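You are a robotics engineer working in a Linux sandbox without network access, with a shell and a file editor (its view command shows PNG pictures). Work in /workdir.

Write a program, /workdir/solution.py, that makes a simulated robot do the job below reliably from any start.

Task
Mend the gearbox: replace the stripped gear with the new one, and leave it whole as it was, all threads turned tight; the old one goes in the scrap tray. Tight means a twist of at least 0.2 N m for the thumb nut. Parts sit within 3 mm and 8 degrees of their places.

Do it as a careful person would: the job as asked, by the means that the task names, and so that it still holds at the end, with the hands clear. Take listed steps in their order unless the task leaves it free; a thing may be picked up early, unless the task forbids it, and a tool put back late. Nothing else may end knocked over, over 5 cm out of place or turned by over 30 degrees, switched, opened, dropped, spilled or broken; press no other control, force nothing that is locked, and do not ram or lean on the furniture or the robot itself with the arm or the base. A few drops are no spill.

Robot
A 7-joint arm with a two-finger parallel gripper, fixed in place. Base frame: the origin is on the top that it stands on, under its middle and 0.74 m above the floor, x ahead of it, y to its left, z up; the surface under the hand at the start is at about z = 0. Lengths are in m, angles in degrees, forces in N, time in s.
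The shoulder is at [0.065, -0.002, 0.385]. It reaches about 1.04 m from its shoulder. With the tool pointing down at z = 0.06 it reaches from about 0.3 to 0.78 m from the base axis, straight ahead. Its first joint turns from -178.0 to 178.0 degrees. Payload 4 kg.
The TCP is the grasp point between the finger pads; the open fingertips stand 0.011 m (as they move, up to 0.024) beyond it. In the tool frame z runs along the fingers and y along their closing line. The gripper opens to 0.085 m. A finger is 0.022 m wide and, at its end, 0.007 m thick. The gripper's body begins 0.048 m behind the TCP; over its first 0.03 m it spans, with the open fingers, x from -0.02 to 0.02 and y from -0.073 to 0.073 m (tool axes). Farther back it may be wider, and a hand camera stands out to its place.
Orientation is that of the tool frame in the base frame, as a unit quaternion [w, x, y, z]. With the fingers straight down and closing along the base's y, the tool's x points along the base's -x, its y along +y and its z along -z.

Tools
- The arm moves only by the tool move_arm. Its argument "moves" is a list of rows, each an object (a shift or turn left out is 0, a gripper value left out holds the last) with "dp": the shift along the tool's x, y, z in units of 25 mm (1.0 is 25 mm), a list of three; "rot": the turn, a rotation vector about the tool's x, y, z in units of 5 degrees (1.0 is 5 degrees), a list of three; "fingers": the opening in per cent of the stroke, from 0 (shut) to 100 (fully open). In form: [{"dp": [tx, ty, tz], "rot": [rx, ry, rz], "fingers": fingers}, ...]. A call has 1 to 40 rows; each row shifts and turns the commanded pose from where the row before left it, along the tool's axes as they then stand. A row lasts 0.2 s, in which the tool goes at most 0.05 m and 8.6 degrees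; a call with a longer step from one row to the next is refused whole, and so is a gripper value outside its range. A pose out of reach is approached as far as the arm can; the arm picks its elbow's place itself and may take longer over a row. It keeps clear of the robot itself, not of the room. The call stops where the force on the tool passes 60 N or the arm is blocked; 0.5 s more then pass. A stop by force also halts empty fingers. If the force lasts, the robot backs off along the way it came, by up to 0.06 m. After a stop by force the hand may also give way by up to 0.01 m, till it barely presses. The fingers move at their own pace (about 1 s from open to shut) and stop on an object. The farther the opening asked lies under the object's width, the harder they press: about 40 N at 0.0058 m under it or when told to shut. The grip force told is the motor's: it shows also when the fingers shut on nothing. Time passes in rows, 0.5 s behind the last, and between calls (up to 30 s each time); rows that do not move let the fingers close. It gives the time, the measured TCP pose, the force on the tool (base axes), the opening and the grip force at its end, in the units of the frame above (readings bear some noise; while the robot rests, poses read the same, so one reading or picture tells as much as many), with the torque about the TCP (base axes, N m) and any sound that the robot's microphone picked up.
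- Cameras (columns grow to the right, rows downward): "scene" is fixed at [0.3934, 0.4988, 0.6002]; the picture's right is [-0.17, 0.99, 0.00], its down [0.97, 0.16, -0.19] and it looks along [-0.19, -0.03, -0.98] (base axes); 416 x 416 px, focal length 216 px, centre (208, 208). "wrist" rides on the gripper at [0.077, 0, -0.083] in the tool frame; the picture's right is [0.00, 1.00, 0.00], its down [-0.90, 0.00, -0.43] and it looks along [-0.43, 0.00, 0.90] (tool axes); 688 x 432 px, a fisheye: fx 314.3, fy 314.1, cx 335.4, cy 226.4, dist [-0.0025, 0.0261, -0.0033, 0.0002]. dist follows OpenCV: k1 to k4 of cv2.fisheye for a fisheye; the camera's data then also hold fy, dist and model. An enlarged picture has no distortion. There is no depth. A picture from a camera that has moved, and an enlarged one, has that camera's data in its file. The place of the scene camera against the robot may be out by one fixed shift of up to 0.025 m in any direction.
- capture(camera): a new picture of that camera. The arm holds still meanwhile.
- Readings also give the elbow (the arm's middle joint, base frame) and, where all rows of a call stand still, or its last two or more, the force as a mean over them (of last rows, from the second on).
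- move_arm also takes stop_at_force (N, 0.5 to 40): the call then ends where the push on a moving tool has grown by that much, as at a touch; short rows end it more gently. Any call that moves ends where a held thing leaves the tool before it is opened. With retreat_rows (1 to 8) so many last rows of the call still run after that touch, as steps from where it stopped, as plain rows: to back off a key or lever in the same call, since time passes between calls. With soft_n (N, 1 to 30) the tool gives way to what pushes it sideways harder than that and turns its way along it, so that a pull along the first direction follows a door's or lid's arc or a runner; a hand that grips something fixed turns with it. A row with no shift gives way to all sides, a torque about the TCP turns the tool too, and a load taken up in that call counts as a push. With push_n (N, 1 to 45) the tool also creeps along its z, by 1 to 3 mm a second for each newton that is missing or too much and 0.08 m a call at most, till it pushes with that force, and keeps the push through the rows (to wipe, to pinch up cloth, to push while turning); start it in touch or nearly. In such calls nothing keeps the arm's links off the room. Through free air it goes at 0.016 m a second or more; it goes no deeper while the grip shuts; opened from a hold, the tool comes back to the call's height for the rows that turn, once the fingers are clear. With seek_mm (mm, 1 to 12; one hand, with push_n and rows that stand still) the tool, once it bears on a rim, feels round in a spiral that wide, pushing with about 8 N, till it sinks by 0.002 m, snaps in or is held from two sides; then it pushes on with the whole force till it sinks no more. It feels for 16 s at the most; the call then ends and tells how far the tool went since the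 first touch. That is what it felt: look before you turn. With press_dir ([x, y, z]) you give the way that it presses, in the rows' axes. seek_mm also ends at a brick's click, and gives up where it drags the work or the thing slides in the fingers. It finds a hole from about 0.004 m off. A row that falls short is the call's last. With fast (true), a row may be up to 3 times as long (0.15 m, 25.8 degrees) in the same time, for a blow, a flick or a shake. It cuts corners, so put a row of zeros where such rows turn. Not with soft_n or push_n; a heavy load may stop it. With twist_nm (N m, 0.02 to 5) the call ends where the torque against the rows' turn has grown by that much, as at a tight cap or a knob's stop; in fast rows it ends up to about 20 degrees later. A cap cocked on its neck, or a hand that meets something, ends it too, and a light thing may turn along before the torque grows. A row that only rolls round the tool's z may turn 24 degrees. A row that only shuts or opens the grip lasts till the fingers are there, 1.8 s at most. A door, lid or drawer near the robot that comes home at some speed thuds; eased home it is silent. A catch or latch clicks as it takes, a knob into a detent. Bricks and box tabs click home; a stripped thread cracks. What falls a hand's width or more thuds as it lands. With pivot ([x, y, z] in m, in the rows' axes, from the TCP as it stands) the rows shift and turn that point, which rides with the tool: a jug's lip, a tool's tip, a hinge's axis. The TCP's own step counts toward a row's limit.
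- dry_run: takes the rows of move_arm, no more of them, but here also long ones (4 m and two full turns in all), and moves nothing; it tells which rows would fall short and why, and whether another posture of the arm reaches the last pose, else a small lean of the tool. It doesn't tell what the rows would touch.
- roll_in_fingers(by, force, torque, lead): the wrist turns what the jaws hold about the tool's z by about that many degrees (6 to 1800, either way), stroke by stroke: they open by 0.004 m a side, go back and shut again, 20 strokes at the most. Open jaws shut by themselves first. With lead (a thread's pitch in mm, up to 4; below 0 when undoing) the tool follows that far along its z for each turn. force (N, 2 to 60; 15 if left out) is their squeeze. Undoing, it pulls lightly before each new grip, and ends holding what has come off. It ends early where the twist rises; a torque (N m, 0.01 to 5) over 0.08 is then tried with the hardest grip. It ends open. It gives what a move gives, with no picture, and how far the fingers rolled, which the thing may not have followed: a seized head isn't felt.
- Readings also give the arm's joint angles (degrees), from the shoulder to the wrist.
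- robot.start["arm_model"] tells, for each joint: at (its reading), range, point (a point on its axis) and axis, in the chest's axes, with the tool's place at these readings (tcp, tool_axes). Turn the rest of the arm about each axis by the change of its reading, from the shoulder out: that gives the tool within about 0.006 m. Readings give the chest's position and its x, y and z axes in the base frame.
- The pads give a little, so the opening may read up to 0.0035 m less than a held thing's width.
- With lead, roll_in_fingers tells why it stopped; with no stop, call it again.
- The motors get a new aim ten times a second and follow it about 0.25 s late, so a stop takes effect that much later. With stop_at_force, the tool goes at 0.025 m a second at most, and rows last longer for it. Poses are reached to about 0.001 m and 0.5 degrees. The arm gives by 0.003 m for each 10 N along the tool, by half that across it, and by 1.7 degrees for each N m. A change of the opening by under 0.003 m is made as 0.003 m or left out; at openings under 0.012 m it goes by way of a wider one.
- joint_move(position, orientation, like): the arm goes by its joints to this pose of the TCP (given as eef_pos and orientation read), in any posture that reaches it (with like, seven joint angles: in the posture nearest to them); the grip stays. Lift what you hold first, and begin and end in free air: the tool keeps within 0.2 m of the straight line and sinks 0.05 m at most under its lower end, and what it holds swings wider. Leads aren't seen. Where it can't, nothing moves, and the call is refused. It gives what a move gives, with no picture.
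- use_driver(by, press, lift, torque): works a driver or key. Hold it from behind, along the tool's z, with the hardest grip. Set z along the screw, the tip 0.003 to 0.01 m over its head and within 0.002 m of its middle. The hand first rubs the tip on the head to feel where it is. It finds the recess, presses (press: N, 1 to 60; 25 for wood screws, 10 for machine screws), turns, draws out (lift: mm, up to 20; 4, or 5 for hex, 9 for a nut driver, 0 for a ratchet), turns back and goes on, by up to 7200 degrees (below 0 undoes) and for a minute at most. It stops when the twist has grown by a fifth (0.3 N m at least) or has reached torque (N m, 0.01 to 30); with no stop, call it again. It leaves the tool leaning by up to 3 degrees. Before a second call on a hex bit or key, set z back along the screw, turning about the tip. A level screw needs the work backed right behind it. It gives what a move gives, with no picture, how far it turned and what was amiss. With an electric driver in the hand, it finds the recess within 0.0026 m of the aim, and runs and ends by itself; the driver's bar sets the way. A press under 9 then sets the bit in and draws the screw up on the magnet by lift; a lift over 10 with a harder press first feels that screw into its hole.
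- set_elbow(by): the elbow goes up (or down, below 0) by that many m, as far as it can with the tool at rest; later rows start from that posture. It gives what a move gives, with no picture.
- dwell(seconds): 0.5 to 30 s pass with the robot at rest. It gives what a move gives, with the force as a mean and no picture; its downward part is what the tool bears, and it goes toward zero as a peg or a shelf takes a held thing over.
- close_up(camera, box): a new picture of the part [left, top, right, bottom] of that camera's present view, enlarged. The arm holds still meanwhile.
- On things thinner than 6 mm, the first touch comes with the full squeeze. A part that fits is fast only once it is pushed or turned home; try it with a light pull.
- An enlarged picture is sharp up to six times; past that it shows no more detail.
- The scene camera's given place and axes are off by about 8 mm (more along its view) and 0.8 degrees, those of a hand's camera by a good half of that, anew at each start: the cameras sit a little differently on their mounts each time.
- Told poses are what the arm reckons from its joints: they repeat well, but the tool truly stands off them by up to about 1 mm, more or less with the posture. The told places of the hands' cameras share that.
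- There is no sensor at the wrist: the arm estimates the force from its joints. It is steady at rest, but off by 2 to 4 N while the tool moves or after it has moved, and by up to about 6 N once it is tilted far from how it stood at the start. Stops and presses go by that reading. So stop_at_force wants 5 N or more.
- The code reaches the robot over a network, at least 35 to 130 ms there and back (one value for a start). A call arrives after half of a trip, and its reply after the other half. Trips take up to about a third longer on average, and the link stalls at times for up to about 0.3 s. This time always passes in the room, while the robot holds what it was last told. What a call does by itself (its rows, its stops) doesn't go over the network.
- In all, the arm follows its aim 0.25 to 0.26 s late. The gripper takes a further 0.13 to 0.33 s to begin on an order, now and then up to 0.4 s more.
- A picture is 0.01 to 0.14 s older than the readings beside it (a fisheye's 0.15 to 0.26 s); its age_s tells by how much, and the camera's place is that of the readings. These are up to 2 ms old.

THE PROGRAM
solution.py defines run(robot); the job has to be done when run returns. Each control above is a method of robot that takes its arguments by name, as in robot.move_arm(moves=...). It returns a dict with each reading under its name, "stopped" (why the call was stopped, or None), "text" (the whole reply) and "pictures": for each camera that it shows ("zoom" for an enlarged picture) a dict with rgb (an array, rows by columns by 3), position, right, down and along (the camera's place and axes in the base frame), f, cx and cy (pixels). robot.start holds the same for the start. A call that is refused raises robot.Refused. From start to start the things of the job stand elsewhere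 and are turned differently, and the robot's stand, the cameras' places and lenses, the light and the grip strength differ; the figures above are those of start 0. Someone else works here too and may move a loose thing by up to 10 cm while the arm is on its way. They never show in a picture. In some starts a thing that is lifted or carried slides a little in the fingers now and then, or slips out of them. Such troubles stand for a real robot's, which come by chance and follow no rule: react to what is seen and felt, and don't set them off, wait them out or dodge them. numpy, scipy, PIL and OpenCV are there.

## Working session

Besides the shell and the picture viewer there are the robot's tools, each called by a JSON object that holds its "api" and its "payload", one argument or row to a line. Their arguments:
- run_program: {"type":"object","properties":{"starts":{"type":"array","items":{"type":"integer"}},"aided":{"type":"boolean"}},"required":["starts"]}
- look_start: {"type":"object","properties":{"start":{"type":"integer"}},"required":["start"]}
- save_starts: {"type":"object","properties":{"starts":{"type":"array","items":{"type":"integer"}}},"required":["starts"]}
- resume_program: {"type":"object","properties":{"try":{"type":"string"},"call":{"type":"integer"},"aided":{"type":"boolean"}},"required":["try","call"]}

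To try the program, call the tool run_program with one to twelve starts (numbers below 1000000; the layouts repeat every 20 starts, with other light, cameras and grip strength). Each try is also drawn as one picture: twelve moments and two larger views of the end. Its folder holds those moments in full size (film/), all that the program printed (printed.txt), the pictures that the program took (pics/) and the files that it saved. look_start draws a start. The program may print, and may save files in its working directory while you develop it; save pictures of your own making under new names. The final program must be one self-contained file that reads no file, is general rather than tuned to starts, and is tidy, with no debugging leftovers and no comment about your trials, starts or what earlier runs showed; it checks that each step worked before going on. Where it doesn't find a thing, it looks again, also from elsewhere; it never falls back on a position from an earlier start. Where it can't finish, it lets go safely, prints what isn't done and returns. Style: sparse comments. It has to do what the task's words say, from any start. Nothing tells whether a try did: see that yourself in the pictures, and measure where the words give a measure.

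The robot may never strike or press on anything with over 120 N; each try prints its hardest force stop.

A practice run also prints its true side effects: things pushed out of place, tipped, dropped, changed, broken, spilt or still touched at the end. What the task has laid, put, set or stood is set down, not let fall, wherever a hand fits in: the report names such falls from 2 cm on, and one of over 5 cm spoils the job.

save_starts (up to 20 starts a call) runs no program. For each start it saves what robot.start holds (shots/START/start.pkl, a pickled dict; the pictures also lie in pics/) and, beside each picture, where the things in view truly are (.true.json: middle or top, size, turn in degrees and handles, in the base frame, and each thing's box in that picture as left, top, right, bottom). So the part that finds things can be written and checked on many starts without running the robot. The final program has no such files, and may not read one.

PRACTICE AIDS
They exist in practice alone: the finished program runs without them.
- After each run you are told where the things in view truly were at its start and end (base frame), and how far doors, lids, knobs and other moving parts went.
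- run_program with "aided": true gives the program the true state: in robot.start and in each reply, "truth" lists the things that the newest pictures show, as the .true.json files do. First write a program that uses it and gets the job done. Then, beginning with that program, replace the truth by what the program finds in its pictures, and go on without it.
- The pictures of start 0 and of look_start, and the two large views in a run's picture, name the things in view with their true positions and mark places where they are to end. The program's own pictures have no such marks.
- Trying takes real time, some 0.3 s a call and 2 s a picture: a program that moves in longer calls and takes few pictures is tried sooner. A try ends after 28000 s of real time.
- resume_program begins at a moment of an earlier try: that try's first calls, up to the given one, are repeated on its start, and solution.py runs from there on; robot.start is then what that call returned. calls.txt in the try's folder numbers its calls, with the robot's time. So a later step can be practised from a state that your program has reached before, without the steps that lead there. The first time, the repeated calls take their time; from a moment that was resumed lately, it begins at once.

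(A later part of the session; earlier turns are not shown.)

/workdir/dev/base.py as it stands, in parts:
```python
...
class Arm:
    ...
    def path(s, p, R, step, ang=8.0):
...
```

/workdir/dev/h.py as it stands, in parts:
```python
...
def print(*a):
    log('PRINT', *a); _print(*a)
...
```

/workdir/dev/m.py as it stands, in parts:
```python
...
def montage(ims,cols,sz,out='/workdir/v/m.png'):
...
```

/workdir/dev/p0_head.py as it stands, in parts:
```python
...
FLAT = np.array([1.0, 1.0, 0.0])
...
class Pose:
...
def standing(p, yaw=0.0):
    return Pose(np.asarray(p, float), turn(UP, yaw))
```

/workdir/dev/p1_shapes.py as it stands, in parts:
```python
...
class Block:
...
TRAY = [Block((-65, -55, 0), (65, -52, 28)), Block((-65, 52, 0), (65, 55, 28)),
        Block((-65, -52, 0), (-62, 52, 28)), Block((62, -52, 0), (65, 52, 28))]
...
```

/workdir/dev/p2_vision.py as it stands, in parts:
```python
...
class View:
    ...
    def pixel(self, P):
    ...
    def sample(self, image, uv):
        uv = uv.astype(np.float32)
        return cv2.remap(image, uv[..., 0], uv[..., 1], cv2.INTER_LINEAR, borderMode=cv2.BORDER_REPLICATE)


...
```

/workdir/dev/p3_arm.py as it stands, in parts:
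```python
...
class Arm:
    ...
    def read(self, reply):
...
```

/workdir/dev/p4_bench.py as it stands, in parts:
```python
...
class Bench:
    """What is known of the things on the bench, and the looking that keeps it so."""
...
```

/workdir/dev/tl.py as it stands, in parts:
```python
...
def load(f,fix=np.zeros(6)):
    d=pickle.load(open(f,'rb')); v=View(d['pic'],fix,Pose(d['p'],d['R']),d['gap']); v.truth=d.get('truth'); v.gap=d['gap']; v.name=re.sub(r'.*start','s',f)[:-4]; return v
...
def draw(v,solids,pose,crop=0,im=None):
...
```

```bash
cd /workdir; for s in 0 3 7 13 15 18; do echo == $s; grep -E "SEE|CAL|BOX|PRINT|REFUSED|Trace|set_elbow" runs/011_start$s/log.txt | cut -c1-220; done; cat dev/m.py; cat dev/l.sh
```

```text
== 0
  SEE 2 spot gearbox share 0.51 [298.  331.7  -7.7] tilt 1 dguess [ 2.7 -1.8 -7.7] ERR [ -2.4  -3.1 -32.7] tilt 0 yaw -135.0 2.5s
  SEE 4 spot gearbox share 0.61 [296.4 331.6  -6.5] tilt 1 dguess [ 1.1  0.4 -6.5] ERR [ -4.   -3.5 -31.5] tilt 0 yaw -135.0 2.1s
  SEE 4 calibrate thumb nut share 0.47 [237.5 269.7  82.5] tilt 0 dguess [ 1.7 -0.8 -6.5] ERR [-2.5 -4.3 -6. ] tilt 0 yaw -135.0 0.6s
  SEE 4 calibrate thumb nut share 0.55 [359.1 392.4  82.7] tilt 0 dguess [ 2.2 -0.2 -6.3] ERR [-2.9 -3.6 -5.8] tilt 0 yaw -135.0 0.5s
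  SEE 4 calibrate thumb nut share 0.57 [244.2 269.8  81.8] tilt 0 dguess [ 8.4 -0.7 -7.2] ERR [ 4.2 -4.1 -6.7] tilt 0 yaw -135.0 0.5s
  SEE 4 calibrate thumb nut share 0.58 [366.3 393.1  80.7] tilt 0 dguess [ 9.4  0.5 -8.3] ERR [ 4.4 -2.9 -7.8] tilt 0 yaw -135.0 0.5s
  SEE 4 calibrate thumb nut share 0.28 [243.7 276.5  89.6] tilt 0 dguess [7.8 6.  0.6] ERR [3.7 2.5 1.1] tilt 0 yaw -135.0 0.6s
  SEE 4 calibrate thumb nut share 0.50 [359.5 398.3  84.9] tilt 0 dguess [ 2.6  5.7 -4.1] ERR [-2.5  2.3 -3.6] tilt 0 yaw -135.0 0.6s
  SEE 4 calibrate thumb nut share 0.51 [237.6 270.   82.7] tilt 0 dguess [ 1.8 -0.5 -6.3] ERR [-2.5 -4.  -5.8] tilt 0 yaw -135.0 0.6s
  SEE 4 calibrate thumb nut share 0.59 [359.1 392.3  83.1] tilt 0 dguess [ 2.1 -0.3 -5.9] ERR [-2.9 -3.7 -5.4] tilt 0 yaw -135.0 0.6s
CAL [-1.15, -0.14, -7.35, 0.28, 0.37, 0.18] [301.4 334.3   0. ] 45.20
  SEE 6 spot new gear share 0.29 [227.3 285.4  85.2] tilt 114 dguess [11.9 -8.9 85.2] ERR [128.9  47.1  50.2] tilt 0 yaw 3.0 1.1s
  SEE 7 spot scrap tray share 0.10 [306.  340.4  -3. ] tilt 1 dguess [ 8.5  8.8 -3. ] ERR [-222.1 -150.7    7. ] tilt None yaw -135.0 1.1s
  SEE 8 spot scrap tray share 0.10 [286.6 291.2  -2.2] tilt 0 dguess [ 11.5 -10.6  -2.2] ERR [-241.3 -199.8    7.8] tilt None yaw -135.0 1.1s
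  SEE 9 spot scrap tray share 0.07 [514.4 445.2  -0.1] tilt 1 dguess [12.8  9.  -0.1] ERR [-13.6 -45.7   9.9] tilt None yaw -135.0 1.1s
  SEE 11 spot scrap tray share 0.10 [294.1 352.5   1.5] tilt 1 dguess [-10.1  13.    1.5] ERR [-233.8 -138.5   11.4] tilt None yaw -135.0 1.1s
  SEE 12 spot scrap tray share 0.09 [297.  295.8  -0.7] tilt 1 dguess [ 12.7 -16.4  -0.7] ERR [-230.8 -195.     9.3] tilt None yaw -135.0 1.0s
  SEE 13 spot scrap tray share 0.43 [527.6 481.2  -6.2] tilt 1 dguess [ 6.8  2.3 -6.2] ERR [ -0.6 -10.    3.8] tilt None yaw -135.0 1.0s
BOX [301.4 334.3   0. ] -134.79561328203897 new [ 87.  -18.1  85.2] tray [-263.6   57.    -6.2]
PRINT The gearbox is mended.
== 3
  SEE 2 spot gearbox share 0.07 [ 241.  -246.6    1.4] tilt 1 dguess [3.2 7.3 1.4] ERR [113.7 254.1 -23.6] tilt 0 yaw -90.0 2.0s
  SEE 3 spot gearbox share 0.36 [ 128.4 -508.3    3.7] tilt 1 dguess [3.1 8.1 3.7] ERR [  1.   -7.6 -21.3] tilt 0 yaw -90.0 2.4s
  SEE 5 spot gearbox share 0.60 [ 123.2 -508.8    1.3] tilt 0 dguess [ 0.  -4.2  1.3] ERR [ -2.4  -8.3 -23.7] tilt 0 yaw -90.0 2.3s
  SEE 5 calibrate thumb nut share 0.55 [ 124.3 -420.9   91.2] tilt 0 dguess [0.8 1.8 2.2] ERR [-1.8 -6.9  2.7] tilt 0 yaw -90.0 0.6s
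  SEE 5 calibrate thumb nut share 0.63 [ 123.7 -592.4   91.3] tilt 0 dguess [0.7 2.3 2.3] ERR [-2.3 -6.4  2.8] tilt 0 yaw -90.0 0.5s
  SEE 5 calibrate thumb nut share 0.57 [ 132.1 -415.6   90.1] tilt 0 dguess [8.6 7.2 1.1] ERR [ 6.  -1.5  1.6] tilt 0 yaw -90.0 0.6s
  SEE 5 calibrate thumb nut share 0.53 [ 131.5 -588.5   90.8] tilt 1 dguess [8.5 6.2 1.8] ERR [ 5.4 -2.5  2.3] tilt 0 yaw -90.0 0.6s
  SEE 5 calibrate thumb nut share 0.55 [ 121.2 -411.3   91.6] tilt 0 dguess [-2.3 11.5  2.6] ERR [-4.8  2.7  3.1] tilt 0 yaw -90.0 0.6s
  SEE 5 calibrate thumb nut share 0.57 [ 120.7 -583.8   90.1] tilt 0 dguess [-2.2 10.9  1.1] ERR [-5.3  2.1  1.6] tilt 0 yaw -90.0 0.6s
  SEE 5 calibrate thumb nut share 0.49 [ 124.1 -421.1   91. ] tilt 0 dguess [0.6 1.6 2. ] ERR [-1.9 -7.1  2.5] tilt 0 yaw -90.0 0.5s
  SEE 5 calibrate thumb nut share 0.63 [ 123.6 -592.9   91.2] tilt 0 dguess [0.6 1.9 2.2] ERR [-2.4 -6.9  2.7] tilt 0 yaw -90.0 0.5s
CAL [-1.09, 3.48, 4.1, -0.26, -0.37, -0.15] [ 126.  -500.8    0. ] -90.17
  SEE 7 spot new gear share 0.20 [ 137.9 -571.4  138.5] tilt 174 dguess [-20.7  10.1 138.5] ERR [-156.5  172.2   88.7] tilt 0 yaw -80.0 1.3s
  SEE 8 spot new gear share 0.39 [ 147.1 -388.5   29.3] tilt 113 dguess [-14.   23.8  29.3] ERR [-145.1  333.5   -5.4] tilt 0 yaw -80.0 1.4s
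  SEE 9 spot scrap tray share 0.09 [ 141.6 -507.6   -5.5] tilt 1 dguess [17.9 -5.8 -5.5] ERR [ -34.6 -277.6    4.5] tilt None yaw -90.0 1.0s
  SEE 10 spot scrap tray share 0.09 [ 104.7 -472.7    1. ] tilt 0 dguess [-19.  -10.7   1. ] ERR [ -71.2 -242.7   11. ] tilt None yaw -90.0 1.1s
  SEE 11 spot scrap tray share 0.26 [ 184.3 -245.6    2.1] tilt 0 dguess [5.9 2.4 2.1] ERR [  8.4 -15.5  12.1] tilt None yaw -90.0 1.0s
  SEE 12 spot scrap tray share 0.25 [ 185.4 -217.7   -4.3] tilt 2 dguess [  6.9 -14.5  -4.3] ERR [ 9.1 12.   5.7] tilt None yaw -90.0 1.0s
  SEE 14 spot scrap tray share 0.07 [ 127.5 -508.2    1.1] tilt 0 dguess [0.8 2.5 1.1] ERR [ -48.5 -278.1   11.1] tilt None yaw -90.0 1.0s
  SEE 15 spot scrap tray share 0.10 [ 105.1 -476.     1.7] tilt 1 dguess [-19.1  -0.2   1.7] ERR [ -70.8 -246.    11.7] tilt None yaw -90.0 1.0s
  SEE 16 spot scrap tray share 0.27 [ 184.3 -254.5    2. ] tilt 0 dguess [ 5.3 14.7  2. ] ERR [  8.4 -24.5  12. ] tilt None yaw -90.0 0.8s
31 62 set_elbow raise_elbow<overlook<survey<_work<_run_code< {'by': 0.3} p [ 245.4 -484.8  370.4] F [-1.1, -0.9, -0.3] Mz 0.02 gap 85.2 q [-44  25  26  84   1  63 -55]  ['out of reach, approached as far as the arm can: r
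  SEE 18 spot scrap tray share 0.08 [ 106.9 -509.8   -1.6] tilt 0 dguess [ 1.4  3.8 -1.6] ERR [ -69.2 -279.8    8.4] tilt None yaw -90.0 1.0s
  SEE 19 spot scrap tray share 0.10 [ 112.  -503.2   -0.1] tilt 0 dguess [  6.6 -27.   -0.1] ERR [ -63.9 -273.2    9.9] tilt None yaw -90.0 1.1s
  SEE 20 spot scrap tray share 0.38 [ 179.9 -234.3    0.7] tilt 1 dguess [-20.2   5.4   0.7] ERR [ 3.6 -4.2 10.7] tilt None yaw -90.0 0.8s
BOX [ 126.  -500.8    0. ] -90.16860790171984 new [-112.4   20.7   29.3] tray [-266.7   53.1    0.7]
PRINT The gearbox is mended.
== 7
  SEE 2 spot gearbox share 0.35 [ 129.3 -503.8   -0.5] tilt 0 dguess [ 3.7  5.3 -0.5] ERR [  3.2  -3.9 -25.5] tilt 0 yaw -90.0 2.3s
  SEE 4 spot gearbox share 0.65 [ 130.  -499.7   -2.3] tilt 1 dguess [ 0.7 -1.8 -2.3] ERR [  3.8  -0.3 -27.3] tilt 0 yaw -90.0 2.1s
  SEE 4 calibrate thumb nut share 0.58 [ 128.9 -416.3   87.3] tilt 1 dguess [-1.1 -2.6 -1.7] ERR [ 2.8 -2.3 -1.2] tilt 0 yaw -90.0 0.6s
  SEE 4 calibrate thumb nut share 0.64 [ 128.7 -588.7   86.1] tilt 0 dguess [-1.4 -3.  -2.9] ERR [ 2.7 -2.7 -2.4] tilt 0 yaw -90.0 0.5s
  SEE 4 calibrate thumb nut share 0.55 [ 128.6 -411.3   88.5] tilt 0 dguess [-1.3  2.4 -0.5] ERR [2.6 2.7 0. ] tilt 0 yaw -90.0 0.5s
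  SEE 4 calibrate thumb nut share 0.52 [ 127.7 -583.    86.3] tilt 0 dguess [-2.4  2.7 -2.7] ERR [ 1.6  2.9 -2.2] tilt 0 yaw -90.0 0.5s
  SEE 4 calibrate thumb nut share 0.57 [ 123.5 -416.3   86.2] tilt 0 dguess [-6.5 -2.6 -2.8] ERR [-2.5 -2.3 -2.3] tilt 0 yaw -90.0 0.5s
  SEE 4 calibrate thumb nut share 0.58 [ 123.4 -589.1   86.4] tilt 0 dguess [-6.6 -3.5 -2.6] ERR [-2.6 -3.2 -2.1] tilt 0 yaw -90.0 0.5s
  SEE 4 calibrate thumb nut share 0.55 [ 129.  -415.8   86.9] tilt 0 dguess [-1.  -2.1 -2.1] ERR [ 3.  -1.7 -1.6] tilt 0 yaw -90.0 0.6s
  SEE 4 calibrate thumb nut share 0.65 [ 128.9 -588.3   86.3] tilt 0 dguess [-1.2 -2.6 -2.7] ERR [ 2.9 -2.3 -2.2] tilt 0 yaw -90.0 0.6s
CAL [2.34, 4.66, -0.88, 0.48, 0.12, -0.04] [ 126.1 -500.1    0. ] -89.94
  SEE 6 spot new gear share 0.19 [ 124.2 -594.2   56.3] tilt 112 dguess [-33.7 -13.7  56.3] ERR [99.4 37.  22. ] tilt 0 yaw 72.0 1.2s
  SEE 7 spot new gear share 0.44 [ 147.5 -386.8   27.1] tilt 113 dguess [-12.8  24.4  27.1] ERR [ 99.6 222.1  -7.5] tilt 0 yaw 72.0 1.4s
  SEE 8 spot scrap tray share 0.35 [ 225.2 -493.8   -2.2] tilt 1 dguess [-7.3 -3.  -2.2] ERR [2.1 0.3 7.8] tilt None yaw -94.0 1.2s
BOX [ 126.1 -500.1    0. ] -89.93988167272839 new [-113.2   21.6   27.1] tray [-6.1 99.1 -2.2]
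PRINT The gearbox is mended.
== 13
3 8 set_elbow raise_elbow<overlook<search<find_gearbox<_wo {'by': 0.3} p [399.  -23.2 369.7] F [1.6, -0.3, -0.7] Mz 0.16 gap 85.1 q [ 20   0  24 115   0  55   0]  ['out of reach, approached as far as the arm can: row 1']
  SEE 2 spot gearbox share 0.39 [365.9 260.9  -5. ] tilt 1 dguess [-3.7  1.3 -5. ] ERR [ -6.6  -2.4 -30. ] tilt 0 yaw -135.0 2.1s
  SEE 4 spot gearbox share 0.61 [365.3 257.   -6.7] tilt 1 dguess [ 1.3  0.3 -6.7] ERR [ -6.3  -6.5 -31.7] tilt 0 yaw -135.0 2.2s
  SEE 4 calibrate thumb nut share 0.49 [307.2 198.7  84.1] tilt 0 dguess [ 2.6  2.6 -4.9] ERR [-3.9 -5.2 -4.4] tilt 0 yaw -135.0 0.6s
  SEE 4 calibrate thumb nut share 0.60 [428.  320.4  82.2] tilt 0 dguess [ 1.9  2.6 -6.8] ERR [-5.  -4.6 -6.3] tilt 0 yaw -135.0 0.4s
  SEE 4 calibrate thumb nut share 0.55 [316.4 199.4  82.7] tilt 0 dguess [11.9  3.3 -6.3] ERR [ 5.4 -4.6 -5.8] tilt 0 yaw -135.0 0.5s
  SEE 4 calibrate thumb nut share 0.59 [438.1 321.4  83.2] tilt 0 dguess [12.   3.5 -5.8] ERR [ 5.1 -3.6 -5.3] tilt 0 yaw -135.0 0.6s
  SEE 4 calibrate thumb nut share 0.53 [306.3 208.   82.4] tilt 0 dguess [ 1.7 11.8 -6.6] ERR [-4.7  4.  -6.1] tilt 0 yaw -135.0 0.7s
  SEE 4 calibrate thumb nut share 0.60 [427.8 329.4  83.8] tilt 0 dguess [ 1.7 11.5 -5.2] ERR [-5.2  4.4 -4.7] tilt 0 yaw -135.0 0.6s
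  SEE 4 calibrate thumb nut share 0.49 [306.4 197.6  83.5] tilt 0 dguess [ 1.9  1.5 -5.5] ERR [-4.6 -6.3 -5. ] tilt 0 yaw -135.0 0.6s
  SEE 4 calibrate thumb nut share 0.60 [427.7 319.7  81.6] tilt 0 dguess [ 1.6  1.8 -7.4] ERR [-5.3 -5.3 -6.9] tilt 0 yaw -135.0 0.5s
CAL [-0.08, -1.29, -8.45, 0.56, -0.07, -0.01] [371.5 264.2   0. ] 45.08
  SEE 6 spot new gear share 0.39 [317.1 183.1  67.2] tilt 114 dguess [-15.4   6.1  67.2] ERR [  23.3 -194.9   31.8] tilt 0 yaw -154.0 1.3s
  SEE 7 spot scrap tray share 0.10 [377.9 268.1   2.5] tilt 1 dguess [13.1  6.5  2.5] ERR [-220.2 -151.8   12.5] tilt None yaw -135.0 1.2s
  SEE 8 spot scrap tray share 0.09 [338.6 223.3   0.6] tilt 0 dguess [-1.3 -8.5  0.6] ERR [-259.5 -196.7   10.6] tilt None yaw -135.0 1.0s
  SEE 10 spot scrap tray share 0.09 [362.5 227.9   5.3] tilt 1 dguess [ 12.1 -15.7   5.3] ERR [-235.7 -192.3   15.3] tilt None yaw -135.0 1.1s
  SEE 11 spot scrap tray share 0.31 [597.5 409.5  -3.7] tilt 1 dguess [ 8.1 -0.9 -3.7] ERR [ -0.5 -10.8   6.3] tilt None yaw -135.0 1.0s
BOX [371.5 264.2   0. ] -134.92450130623172 new [95.8 18.7 67.2] tray [-262.5   57.4   -3.7]
PRINT The gearbox is mended.
== 15
3 8 set_elbow raise_elbow<overlook<search<find_gearbox<_wo {'by': 0.3} p [399.7  22.6 369.9] F [2.0, 0.4, -0.6] Mz -0.07 gap 85.1 q [-48   2 -52 113   2  55  -1]  ['out of reach, approached as far as the arm can: row 1']
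  SEE 2 spot gearbox share 0.37 [294.6 327.6   3.3] tilt 0 dguess [1.6 3.7 3.3] ERR [ -6.6  -7.2 -21.7] tilt 0 yaw -135.0 1.9s
7 16 set_elbow raise_elbow<overlook<search<find_gearbox<_wo {'by': 0.3} p [305.3 342.  370.5] F [0.7, 0.4, 0.1] Mz -0.03 gap 85.1 q [ 30  20 -33  91  11  71 -11]  ['out of reach, approached as far as the arm can: row 1']
  SEE 4 spot gearbox share 0.55 [303.9 327.9   4.4] tilt 0 dguess [1.6 1.7 4.4] ERR [  3.1  -6.8 -20.6] tilt 0 yaw -135.0 2.0s
  SEE 4 calibrate thumb nut share 0.45 [241.7 264.8  91.1] tilt 1 dguess [-2.  -1.7  2.1] ERR [ 1.7 -9.   2.6] tilt 0 yaw -135.0 0.6s
  SEE 4 calibrate thumb nut share 0.55 [363.9 389.5  92.7] tilt 0 dguess [-0.3  0.2  3.7] ERR [ 1.9 -6.5  4.2] tilt 0 yaw -135.0 0.5s
  SEE 4 calibrate thumb nut share 0.58 [246.1 276.1  92.2] tilt 0 dguess [2.4 9.5 3.2] ERR [6.1 2.1 3.7] tilt 0 yaw -135.0 0.6s
  SEE 4 calibrate thumb nut share 0.61 [367.8 399.7  91.8] tilt 0 dguess [ 3.6 10.4  2.8] ERR [5.8 3.7 3.3] tilt 0 yaw -135.0 0.5s
  SEE 4 calibrate thumb nut share 0.53 [232.8 270.9  91.3] tilt 0 dguess [-10.9   4.3   2.3] ERR [-7.2 -3.1  2.8] tilt 0 yaw -135.0 0.6s
  SEE 4 calibrate thumb nut share 0.49 [354.6 393.1  94.9] tilt 1 dguess [-9.6  3.8  5.9] ERR [-7.5 -2.9  6.4] tilt 0 yaw -135.0 0.6s
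  SEE 4 calibrate thumb nut share 0.40 [241.5 265.1  90.7] tilt 1 dguess [-2.2 -1.5  1.7] ERR [ 1.5 -8.8  2.2] tilt 0 yaw -135.0 0.6s
  SEE 4 calibrate thumb nut share 0.59 [363.8 389.6  93. ] tilt 0 dguess [-0.4  0.4  4. ] ERR [ 1.8 -6.4  4.5] tilt 0 yaw -135.0 0.7s
CAL [-6.44, -3.21, 2.72, 0.23, 0.04, 0.12] [300.8 334.3   0. ] 45.39
20 46 set_elbow raise_elbow<overlook<survey<_work<_run_code< {'by': 0.3} p [305.  341.2 369.6] F [0.4, -0.5, -0.4] Mz 0.03 gap 85.1 q [ 42  18 -16  92   5  70  -5]  ['out of reach, approached as far as the arm can: row 1
  SEE 6 spot new gear share 0.20 [285.  330.6 121.8] tilt 112 dguess [-13.4  52.2 121.8] ERR [ 62.8 129.2  87.3] tilt 0 yaw 130.0 1.1s
  SEE 7 spot new gear share 0.36 [249.9 251.8 108.7] tilt 114 dguess [-13.7   8.3 108.7] ERR [37.8 89.1 73.5] tilt 0 yaw 130.0 1.2s
  SEE 8 spot scrap tray share 0.08 [309.7 306.4  -0.8] tilt 0 dguess [  8.8 -21.8  -0.8] ERR [-218.3 -184.5    9.2] tilt None yaw -135.0 1.1s
  SEE 9 spot scrap tray share 0.07 [264.  300.2  -0.3] tilt 0 dguess [-12.1  -3.   -0.3] ERR [-264.  -190.8    9.7] tilt None yaw -135.0 0.9s
  SEE 10 spot scrap tray share 0.08 [508.1 433.2  -2.8] tilt 0 dguess [23.  -1.9 -2.8] ERR [-19.8 -57.7   7.2] tilt None yaw -135.0 0.9s
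28 56 set_elbow raise_elbow<overlook<survey<_work<_run_code< {'by': 0.3} p [305.8 340.5 369.6] F [0.3, -1.0, -0.1] Mz -0.03 gap 85.1 q [ 38   4 -17 114   2  39  -2]  ['out of reach, approached as far as the arm can: row 
  SEE 12 spot scrap tray share 0.08 [297.7 295.    1.4] tilt 0 dguess [ 12.3 -16.4   1.4] ERR [-230.3 -196.    11.4] tilt None yaw -135.0 1.0s
  SEE 13 spot scrap tray share 0.39 [524.4 478.    4.8] tilt 1 dguess [ 5.  -0.2  4.8] ERR [ -3.5 -12.7  14.8] tilt None yaw -135.0 1.2s
BOX [300.8 334.3   0. ] -134.60536106428958 new [ 94.4  21.6 108.7] tray [-259.4   58.3    4.8]
PRINT The gearbox is mended.
== 18
  SEE 2 spot gearbox share 0.33 [443.9 -78.6  -4.7] tilt 1 dguess [-4.7  4.3 -4.7] ERR [ -6.   -1.7 -29.7] tilt 0 yaw 180.0 2.0s
6 13 set_elbow raise_elbow<overlook<search<find_gearbox<_wo {'by': 0.3} p [471.9 -84.5 369.8] F [-0.3, 1.1, -0.4] Mz 0.09 gap 85.1 q [-31  19 -26  91   8  70  -8]  ['out of reach, approached as far as the arm can: row 1'
  SEE 4 spot gearbox share 0.60 [445.7 -78.   -7.8] tilt 0 dguess [ 0.7 -0.9 -7.8] ERR [ -4.2  -1.9 -32.8] tilt 0 yaw 180.0 2.2s
  SEE 4 calibrate thumb nut share 0.50 [361.1 -78.3  82.6] tilt 1 dguess [ 1.4 -0.4 -6.4] ERR [-2.9 -2.2 -5.9] tilt 0 yaw 180.0 0.5s
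  SEE 4 calibrate thumb nut share 0.61 [532.3 -78.2  81.9] tilt 0 dguess [ 0.5 -0.2 -7.1] ERR [-3.7 -2.2 -6.6] tilt 0 yaw 180.0 0.5s
  SEE 4 calibrate thumb nut share 0.52 [367.9 -78.5  82. ] tilt 0 dguess [ 8.2 -0.6 -7. ] ERR [ 3.9 -2.5 -6.5] tilt 0 yaw 180.0 0.5s
  SEE 4 calibrate thumb nut share 0.59 [539.6 -78.8  82.6] tilt 1 dguess [ 7.8 -0.8 -6.4] ERR [ 3.7 -2.9 -5.9] tilt 0 yaw 180.0 0.5s
  SEE 4 calibrate thumb nut share 0.56 [362.4 -71.1  82.8] tilt 1 dguess [ 2.6  6.8 -6.2] ERR [-1.7  4.9 -5.7] tilt 0 yaw 180.0 0.5s
  SEE 4 calibrate thumb nut share 0.56 [533.9 -71.2  82.4] tilt 1 dguess [ 2.2  6.9 -6.6] ERR [-2.   4.9 -6.1] tilt 0 yaw 180.0 0.6s
  SEE 4 calibrate thumb nut share 0.49 [360.1 -78.1  81.7] tilt 0 dguess [ 0.4 -0.1 -7.3] ERR [-3.9 -2.1 -6.8] tilt 0 yaw 180.0 0.6s
  SEE 4 calibrate thumb nut share 0.61 [532.2 -78.2  81.3] tilt 0 dguess [ 0.4 -0.1 -7.7] ERR [-3.8 -2.2 -7.2] tilt 0 yaw 180.0 0.6s
CAL [-2.45, -0.36, -8.33, 0.06, -0.14, 0.01] [450.3 -75.4   0. ] -0.13
19 43 set_elbow raise_elbow<overlook<survey<_work<_run_code< {'by': 0.3} p [472.  -79.2 369.6] F [0.6, 1.1, 0.5] Mz 0.05 gap 85.1 q [-30  19 -26  92   9  70  -8]  ['out of reach, approached as far as the arm can: row 1']
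  SEE 6 spot new gear share 0.18 [523.6 -72.1 111.4] tilt 117 dguess [ -6.5  34.2 111.4] ERR [178.7  88.7  74.9] tilt 0 yaw 28.0 1.4s
  SEE 7 spot new gear share 0.48 [341.1 -97.2  36. ] tilt 116 dguess [-19.7  11.5  36. ] ERR [18.7 85.8  0.2] tilt 0 yaw 28.0 1.5s
  SEE 8 spot scrap tray share 0.10 [452.2 -87.9   0.6] tilt 0 dguess [ 11.7 -19.    0.6] ERR [-267.9   38.    10.6] tilt None yaw 180.0 1.1s
  SEE 9 spot scrap tray share 0.08 [398.6 -83.7   0.4] tilt 1 dguess [ -7.  -12.3   0.4] ERR [-321.4   42.2   10.4] tilt None yaw 180.0 1.1s
26 52 set_elbow raise_elbow<overlook<survey<_work<_run_code< {'by': 0.3} p [472.5 -80.2 369.9] F [0.4, 0.7, -0.2] Mz 0.04 gap 85.1 q [-36   4 -26 114   3  39  -3]  ['out of reach, approached as far as the arm can: row 1'
  SEE 11 spot scrap tray share 0.10 [427.3 -91.   -0.6] tilt 1 dguess [-23.7 -16.1  -0.6] ERR [-292.7   35.2    9.4] tilt None yaw 180.0 1.0s
  SEE 12 spot scrap tray share 0.08 [413.6 -85.9   1. ] tilt 0 dguess [ -5.1 -13.5   1. ] ERR [-306.4   40.1   11. ] tilt None yaw 180.0 1.1s
  SEE 13 spot scrap tray share 0.30 [ 714.3 -132.5   -6.5] tilt 2 dguess [ 6.8 -5.3 -6.5] ERR [-5.9 -6.8  3.5] tilt None yaw 180.0 1.1s
BOX [450.3 -75.4   0. ] 179.87465915032791 new [109.2  22.1  36. ] tray [-264.1   56.5   -6.5]
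PRINT The gearbox is mended.
#!/usr/bin/env python3
# montage: m.py cols size globs...   (pkl or png)
import sys,cv2,numpy as np,glob,pickle,re
def montage(ims,cols,sz,out='/workdir/v/m.png'):
    o=[]
    for n,i in ims:
        k=sz/max(i.shape[:2]); i=cv2.resize(i,None,fx=k,fy=k,interpolation=cv2.INTER_AREA if k<1 else cv2.INTER_CUBIC)
        i=(255*(i/255.)**0.7).astype(np.uint8)
        cv2.putText(i,n,(4,14),0,0.45,(0,255,0),1); o.append(i[:,:sz])
    h=max(i.shape[0] for i in o)
    o=[np.pad(i,((0,h-i.shape[0]),(0,sz-i.shape[1]),(0,0))) for i in o]
    while len(o)%cols: o.append(np.zeros_like(o[0]))
    cv2.imwrite(out,np.vstack([np.hstack(o[j:j+cols]) for j in range(0,len(o),cols)]))
if __name__=='__main__':
    ims=[]
    for g in sys.argv[3:]:
        for f in sorted(glob.glob(g)):
            i=pickle.load(open(f,'rb'))['pic']['rgb'][:,:,::-1] if f.endswith('pkl') else cv2.imread(f)
            ims.append((re.sub(r'.*start','s',f)[:-4],i))
    montage(ims,int(sys.argv[1]),int(sys.argv[2]))
#!/bin/bash
sed -e 's/the commanded pose is now the measured one//; s/the force on the tool changed by as much as was asked/TOUCH/; s/ M \[[^]]*\]//; s/ q \[[^]]*\]//; s/  */ /g; s/\[ /[/g' "$@"
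```

```bash
cd /workdir; cat dev/tl.py; python3 dev/m.py 4 420 'runs/011_start0/005*' 'runs/011_start0/006*' 'runs/011_start0/013*' 'runs/011_start3/008*' 'runs/011_start3/020*' 'runs/011_start7/008*' 'runs/011_start18/013*' 'runs/011_start15/013*'
```

```text
import sys,glob,pickle,re,time
sys.path.insert(0,'/workdir/dev')
for f in ('p0_head','p1_shapes','p2_vision','p3_arm','p4_bench','p5_job'): exec(open(f'/workdir/dev/{f}.py').read())
from m import montage
np.set_printoptions(precision=2,suppress=True,linewidth=170)
def load(f,fix=np.zeros(6)):
    d=pickle.load(open(f,'rb')); v=View(d['pic'],fix,Pose(d['p'],d['R']),d['gap']); v.truth=d.get('truth'); v.gap=d['gap']; v.name=re.sub(r'.*start','s',f)[:-4]; return v
def truth(v,name,near=None):
    T=[t for t in v.truth if t['name']==name]
    if not T: return None
    return min(T,key=lambda t:norm(np.array(t['centre'])*1000-(v.tool.p if near is None else near)))
def draw(v,solids,pose,crop=0,im=None):
    im=v.rgb[:,:,::-1].copy() if im is None else im
    P,T,s=outline(v,solids,pose,1.5); uv=v.pixel(pose(P))
    k=1
    if crop and len(uv):
        lo=np.maximum(uv.min(0)-crop,0).astype(int); hi=(uv.max(0)+crop).astype(int); im=im[lo[1]:hi[1],lo[0]:hi[0]]; uv=uv-lo
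        k=688/max(im.shape[:2]); im=cv2.resize(im,None,fx=k,fy=k,interpolation=cv2.INTER_CUBIC); uv=(uv+.5)*k-.5
    for u in uv: cv2.circle(im,tuple(np.round(u*8).astype(int)),12,(255,0,255),-1,cv2.LINE_AA,3)
    return v.name,im
```

View /workdir/v/m.png

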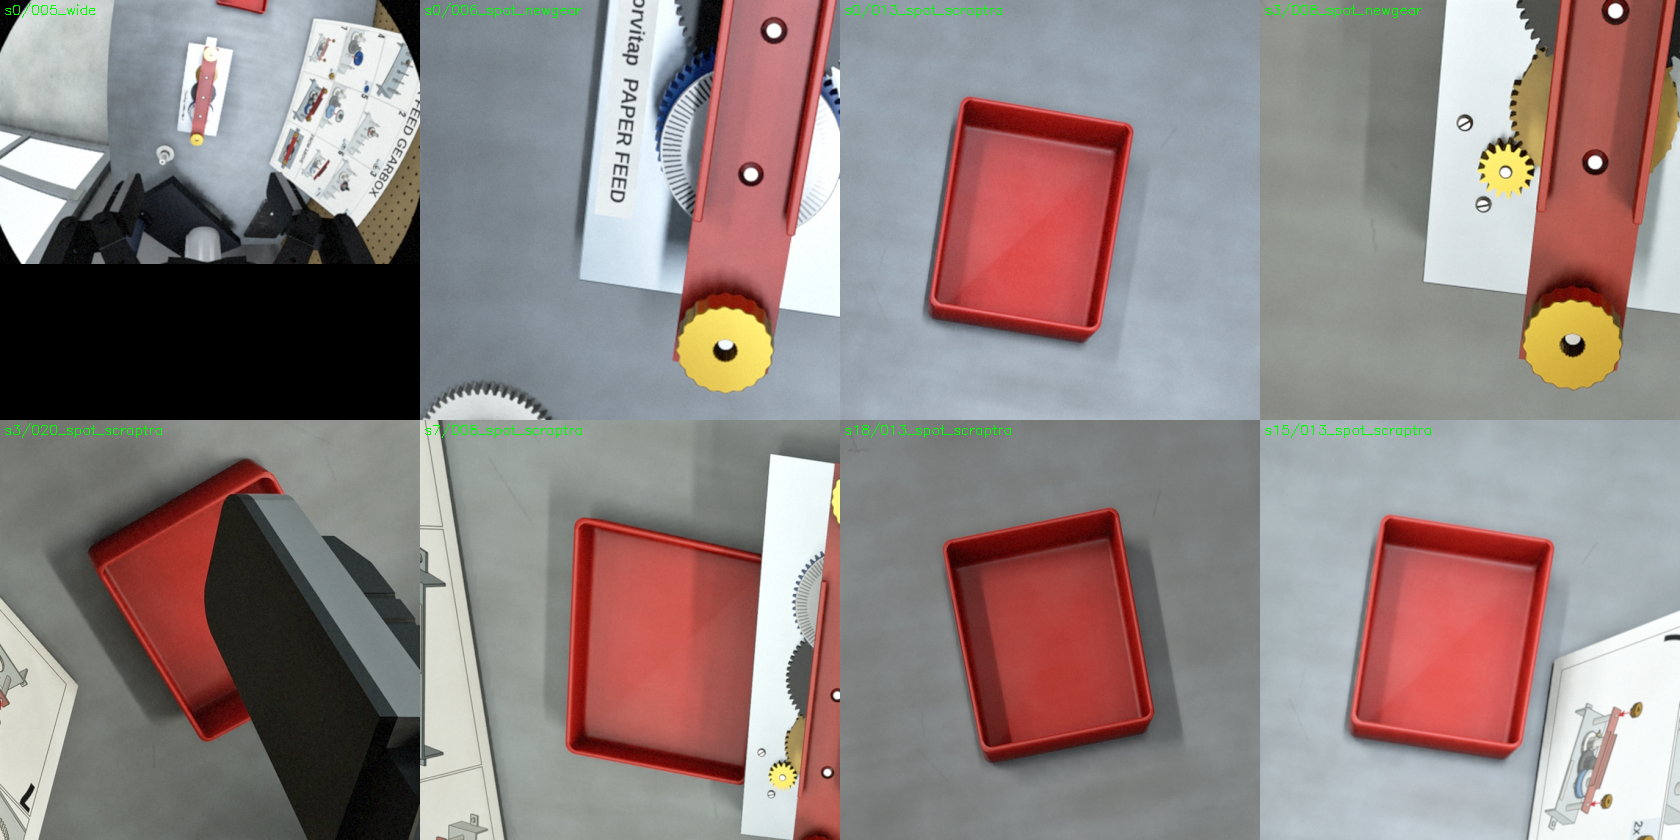

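```bash
cd /workdir; cat >> dev/tl.py <<'E'
class _A: pass
BENCH=Bench(_A()); TH={t.name:t for t in BENCH.things+[BENCH.gearbox]}
def load2(f):
    d=pickle.load(open(f,'rb')); v=load(f,d['fix']); v.d=d
    if 'name' in d: v.thing=TH[d['name']]; v.fit=Pose(*d['pose']); v.guesses=[Pose(*g) for g in d['guesses']]
    return v
E
cat > dev/t6.py <<'E'
exec(open('/workdir/dev/tl.py').read())
ims=[]
for g in ['0/006','3/008','7/007','18/007']:
    v=load2(glob.glob(f'runs/011_start{g}*')[0]); ims.append(draw(v,v.thing.solids,v.fit))
for g in ['0/013','7/008','18/013','15/013']:
    v=load2(glob.glob(f'runs/011_start{g}*')[0]); t=[t for t in v.truth if t['name']=='scrap'][0]; print([t for t in v.truth if 'scrap' in t['name']])
    ims.append(draw(v,TRAY,standing(np.array(t['top'])*1000*FLAT,t['yaw']),20))
montage(ims,4,450)
E
python3 dev/t6.py
```

```text
[{'name': 'scrap', 'top': [0.528, 0.491, 0.004], 'size': [0.124, 0.104], 'yaw': -135.0}]
[{'name': 'scrap', 'top': [0.223, -0.494, 0.004], 'size': [0.124, 0.104], 'yaw': -94.0}, {'name': 'scrap tray', 'centre': [0.223, -0.494, 0.014], 'size': [0.13, 0.11, 0.028], 'yaw': -94.0, 'tilt': 0, 'foot_top_z': [0.0, 0.028]}]
[{'name': 'scrap', 'top': [0.72, -0.126, 0.004], 'size': [0.124, 0.104], 'yaw': 180.0}, {'name': 'scrap tray', 'centre': [0.72, -0.126, 0.014], 'size': [0.13, 0.11, 0.028], 'yaw': 180.0, 'tilt': 0, 'foot_top_z': [0.0, 0.028]}]
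[{'name': 'scrap', 'top': [0.528, 0.491, 0.004], 'size': [0.124, 0.104], 'yaw': -135.0}]
```

View /workdir/v/m.png

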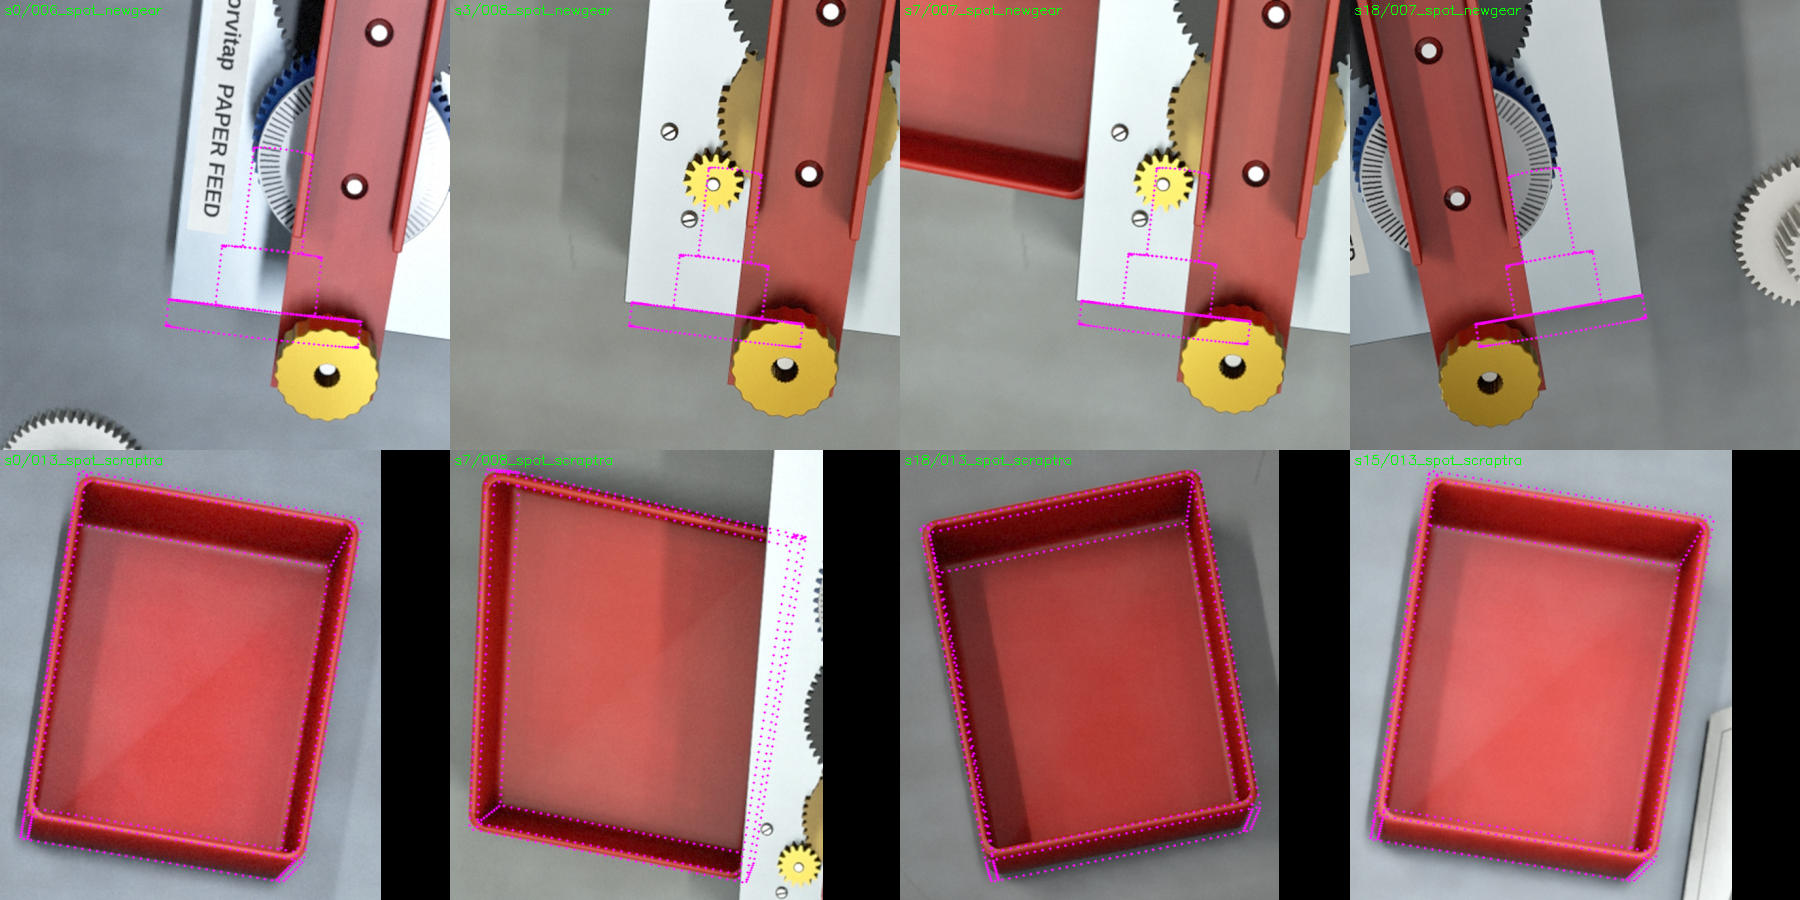

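```bash
cd /workdir; cat > dev/t7.py <<'E'
exec(open('/workdir/dev/tl.py').read())
FIX=pickle.load(open('fix.pkl','rb')) if __import__('os').path.exists('fix.pkl') else pickle.load(open('dev/fix.pkl','rb'))
print({k:np.round(v,1) if isinstance(v,np.ndarray) else type(v) for k,v in FIX.items()})
print(glob.glob('runs/009_start*/*tray*'))
E
python3 dev/t7.py; python3 dev/m.py 4 450 'runs/009_start0/*tray*' 'runs/009_start9/*tray*' 'runs/009_start10/*tray*' 'runs/009_start12/*tray*'
```

```text
{0: <class 'tuple'>, 4: <class 'tuple'>, 6: <class 'tuple'>, 7: <class 'tuple'>, 9: <class 'tuple'>, 10: <class 'tuple'>, 12: <class 'tuple'>, 13: <class 'tuple'>, 15: <class 'tuple'>, 16: <class 'tuple'>}
['runs/009_start13/11_tray.pkl', 'runs/009_start9/11_tray.pkl', 'runs/009_start7/11_tray.pkl', 'runs/009_start0/11_tray.pkl', 'runs/009_start10/11_tray.pkl', 'runs/009_start6/11_tray.pkl', 'runs/009_start12/11_tray.pkl']
```

View /workdir/v/m.png

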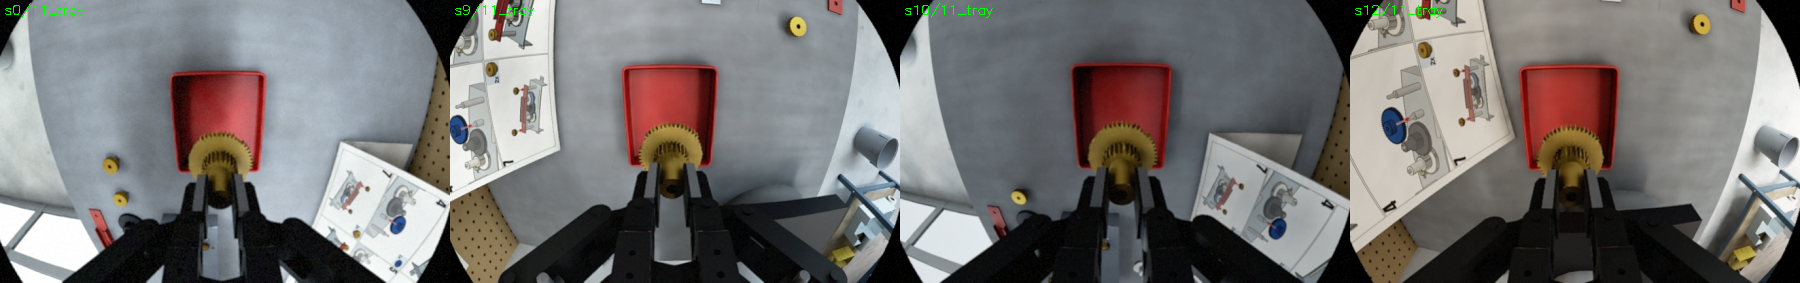

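```bash
cd /workdir; cat > dev/t7.py <<'E'
exec(open('/workdir/dev/tl.py').read())
V=[load2(glob.glob(f'runs/011_start{g}*')[0]) for g in ['0/013','18/013','15/013','13/011']]
def tray(a,b,w,h,zf):
    return [Block((-a,-b,0),(a,-b+w,h)),Block((-a,b-w,0),(a,b,h)),Block((-a,-b+w,0),(-a+w,b-w,h)),Block((a-w,-b+w,0),(a,b-w,h))]
ims=[]
for v in V[:2]:
    t=[t for t in v.truth if t['name']=='scrap'][0]; P=standing(np.array(t['top'])*1000*FLAT,t['yaw'])
    # rectified at rim height
    s=np.arange(-75,75,0.2); X,Y=np.meshgrid(s,s)
    for z in (28,2):
        im=v.sample(v.rgb,v.pixel(P(np.stack([X,Y,0*X+z],-1))))[:,:,::-1].copy()
        for x in (-65,-62,62,65): im[::4,int((x+75)*5)]=(0,255,0)
        for y in (-55,-52,52,55): im[int((y+75)*5),::4]=(0,255,0)
        ims.append((v.name+str(z),im))
montage(ims,2,750)
E
python3 dev/t7.py
```

```text
(no output)
```

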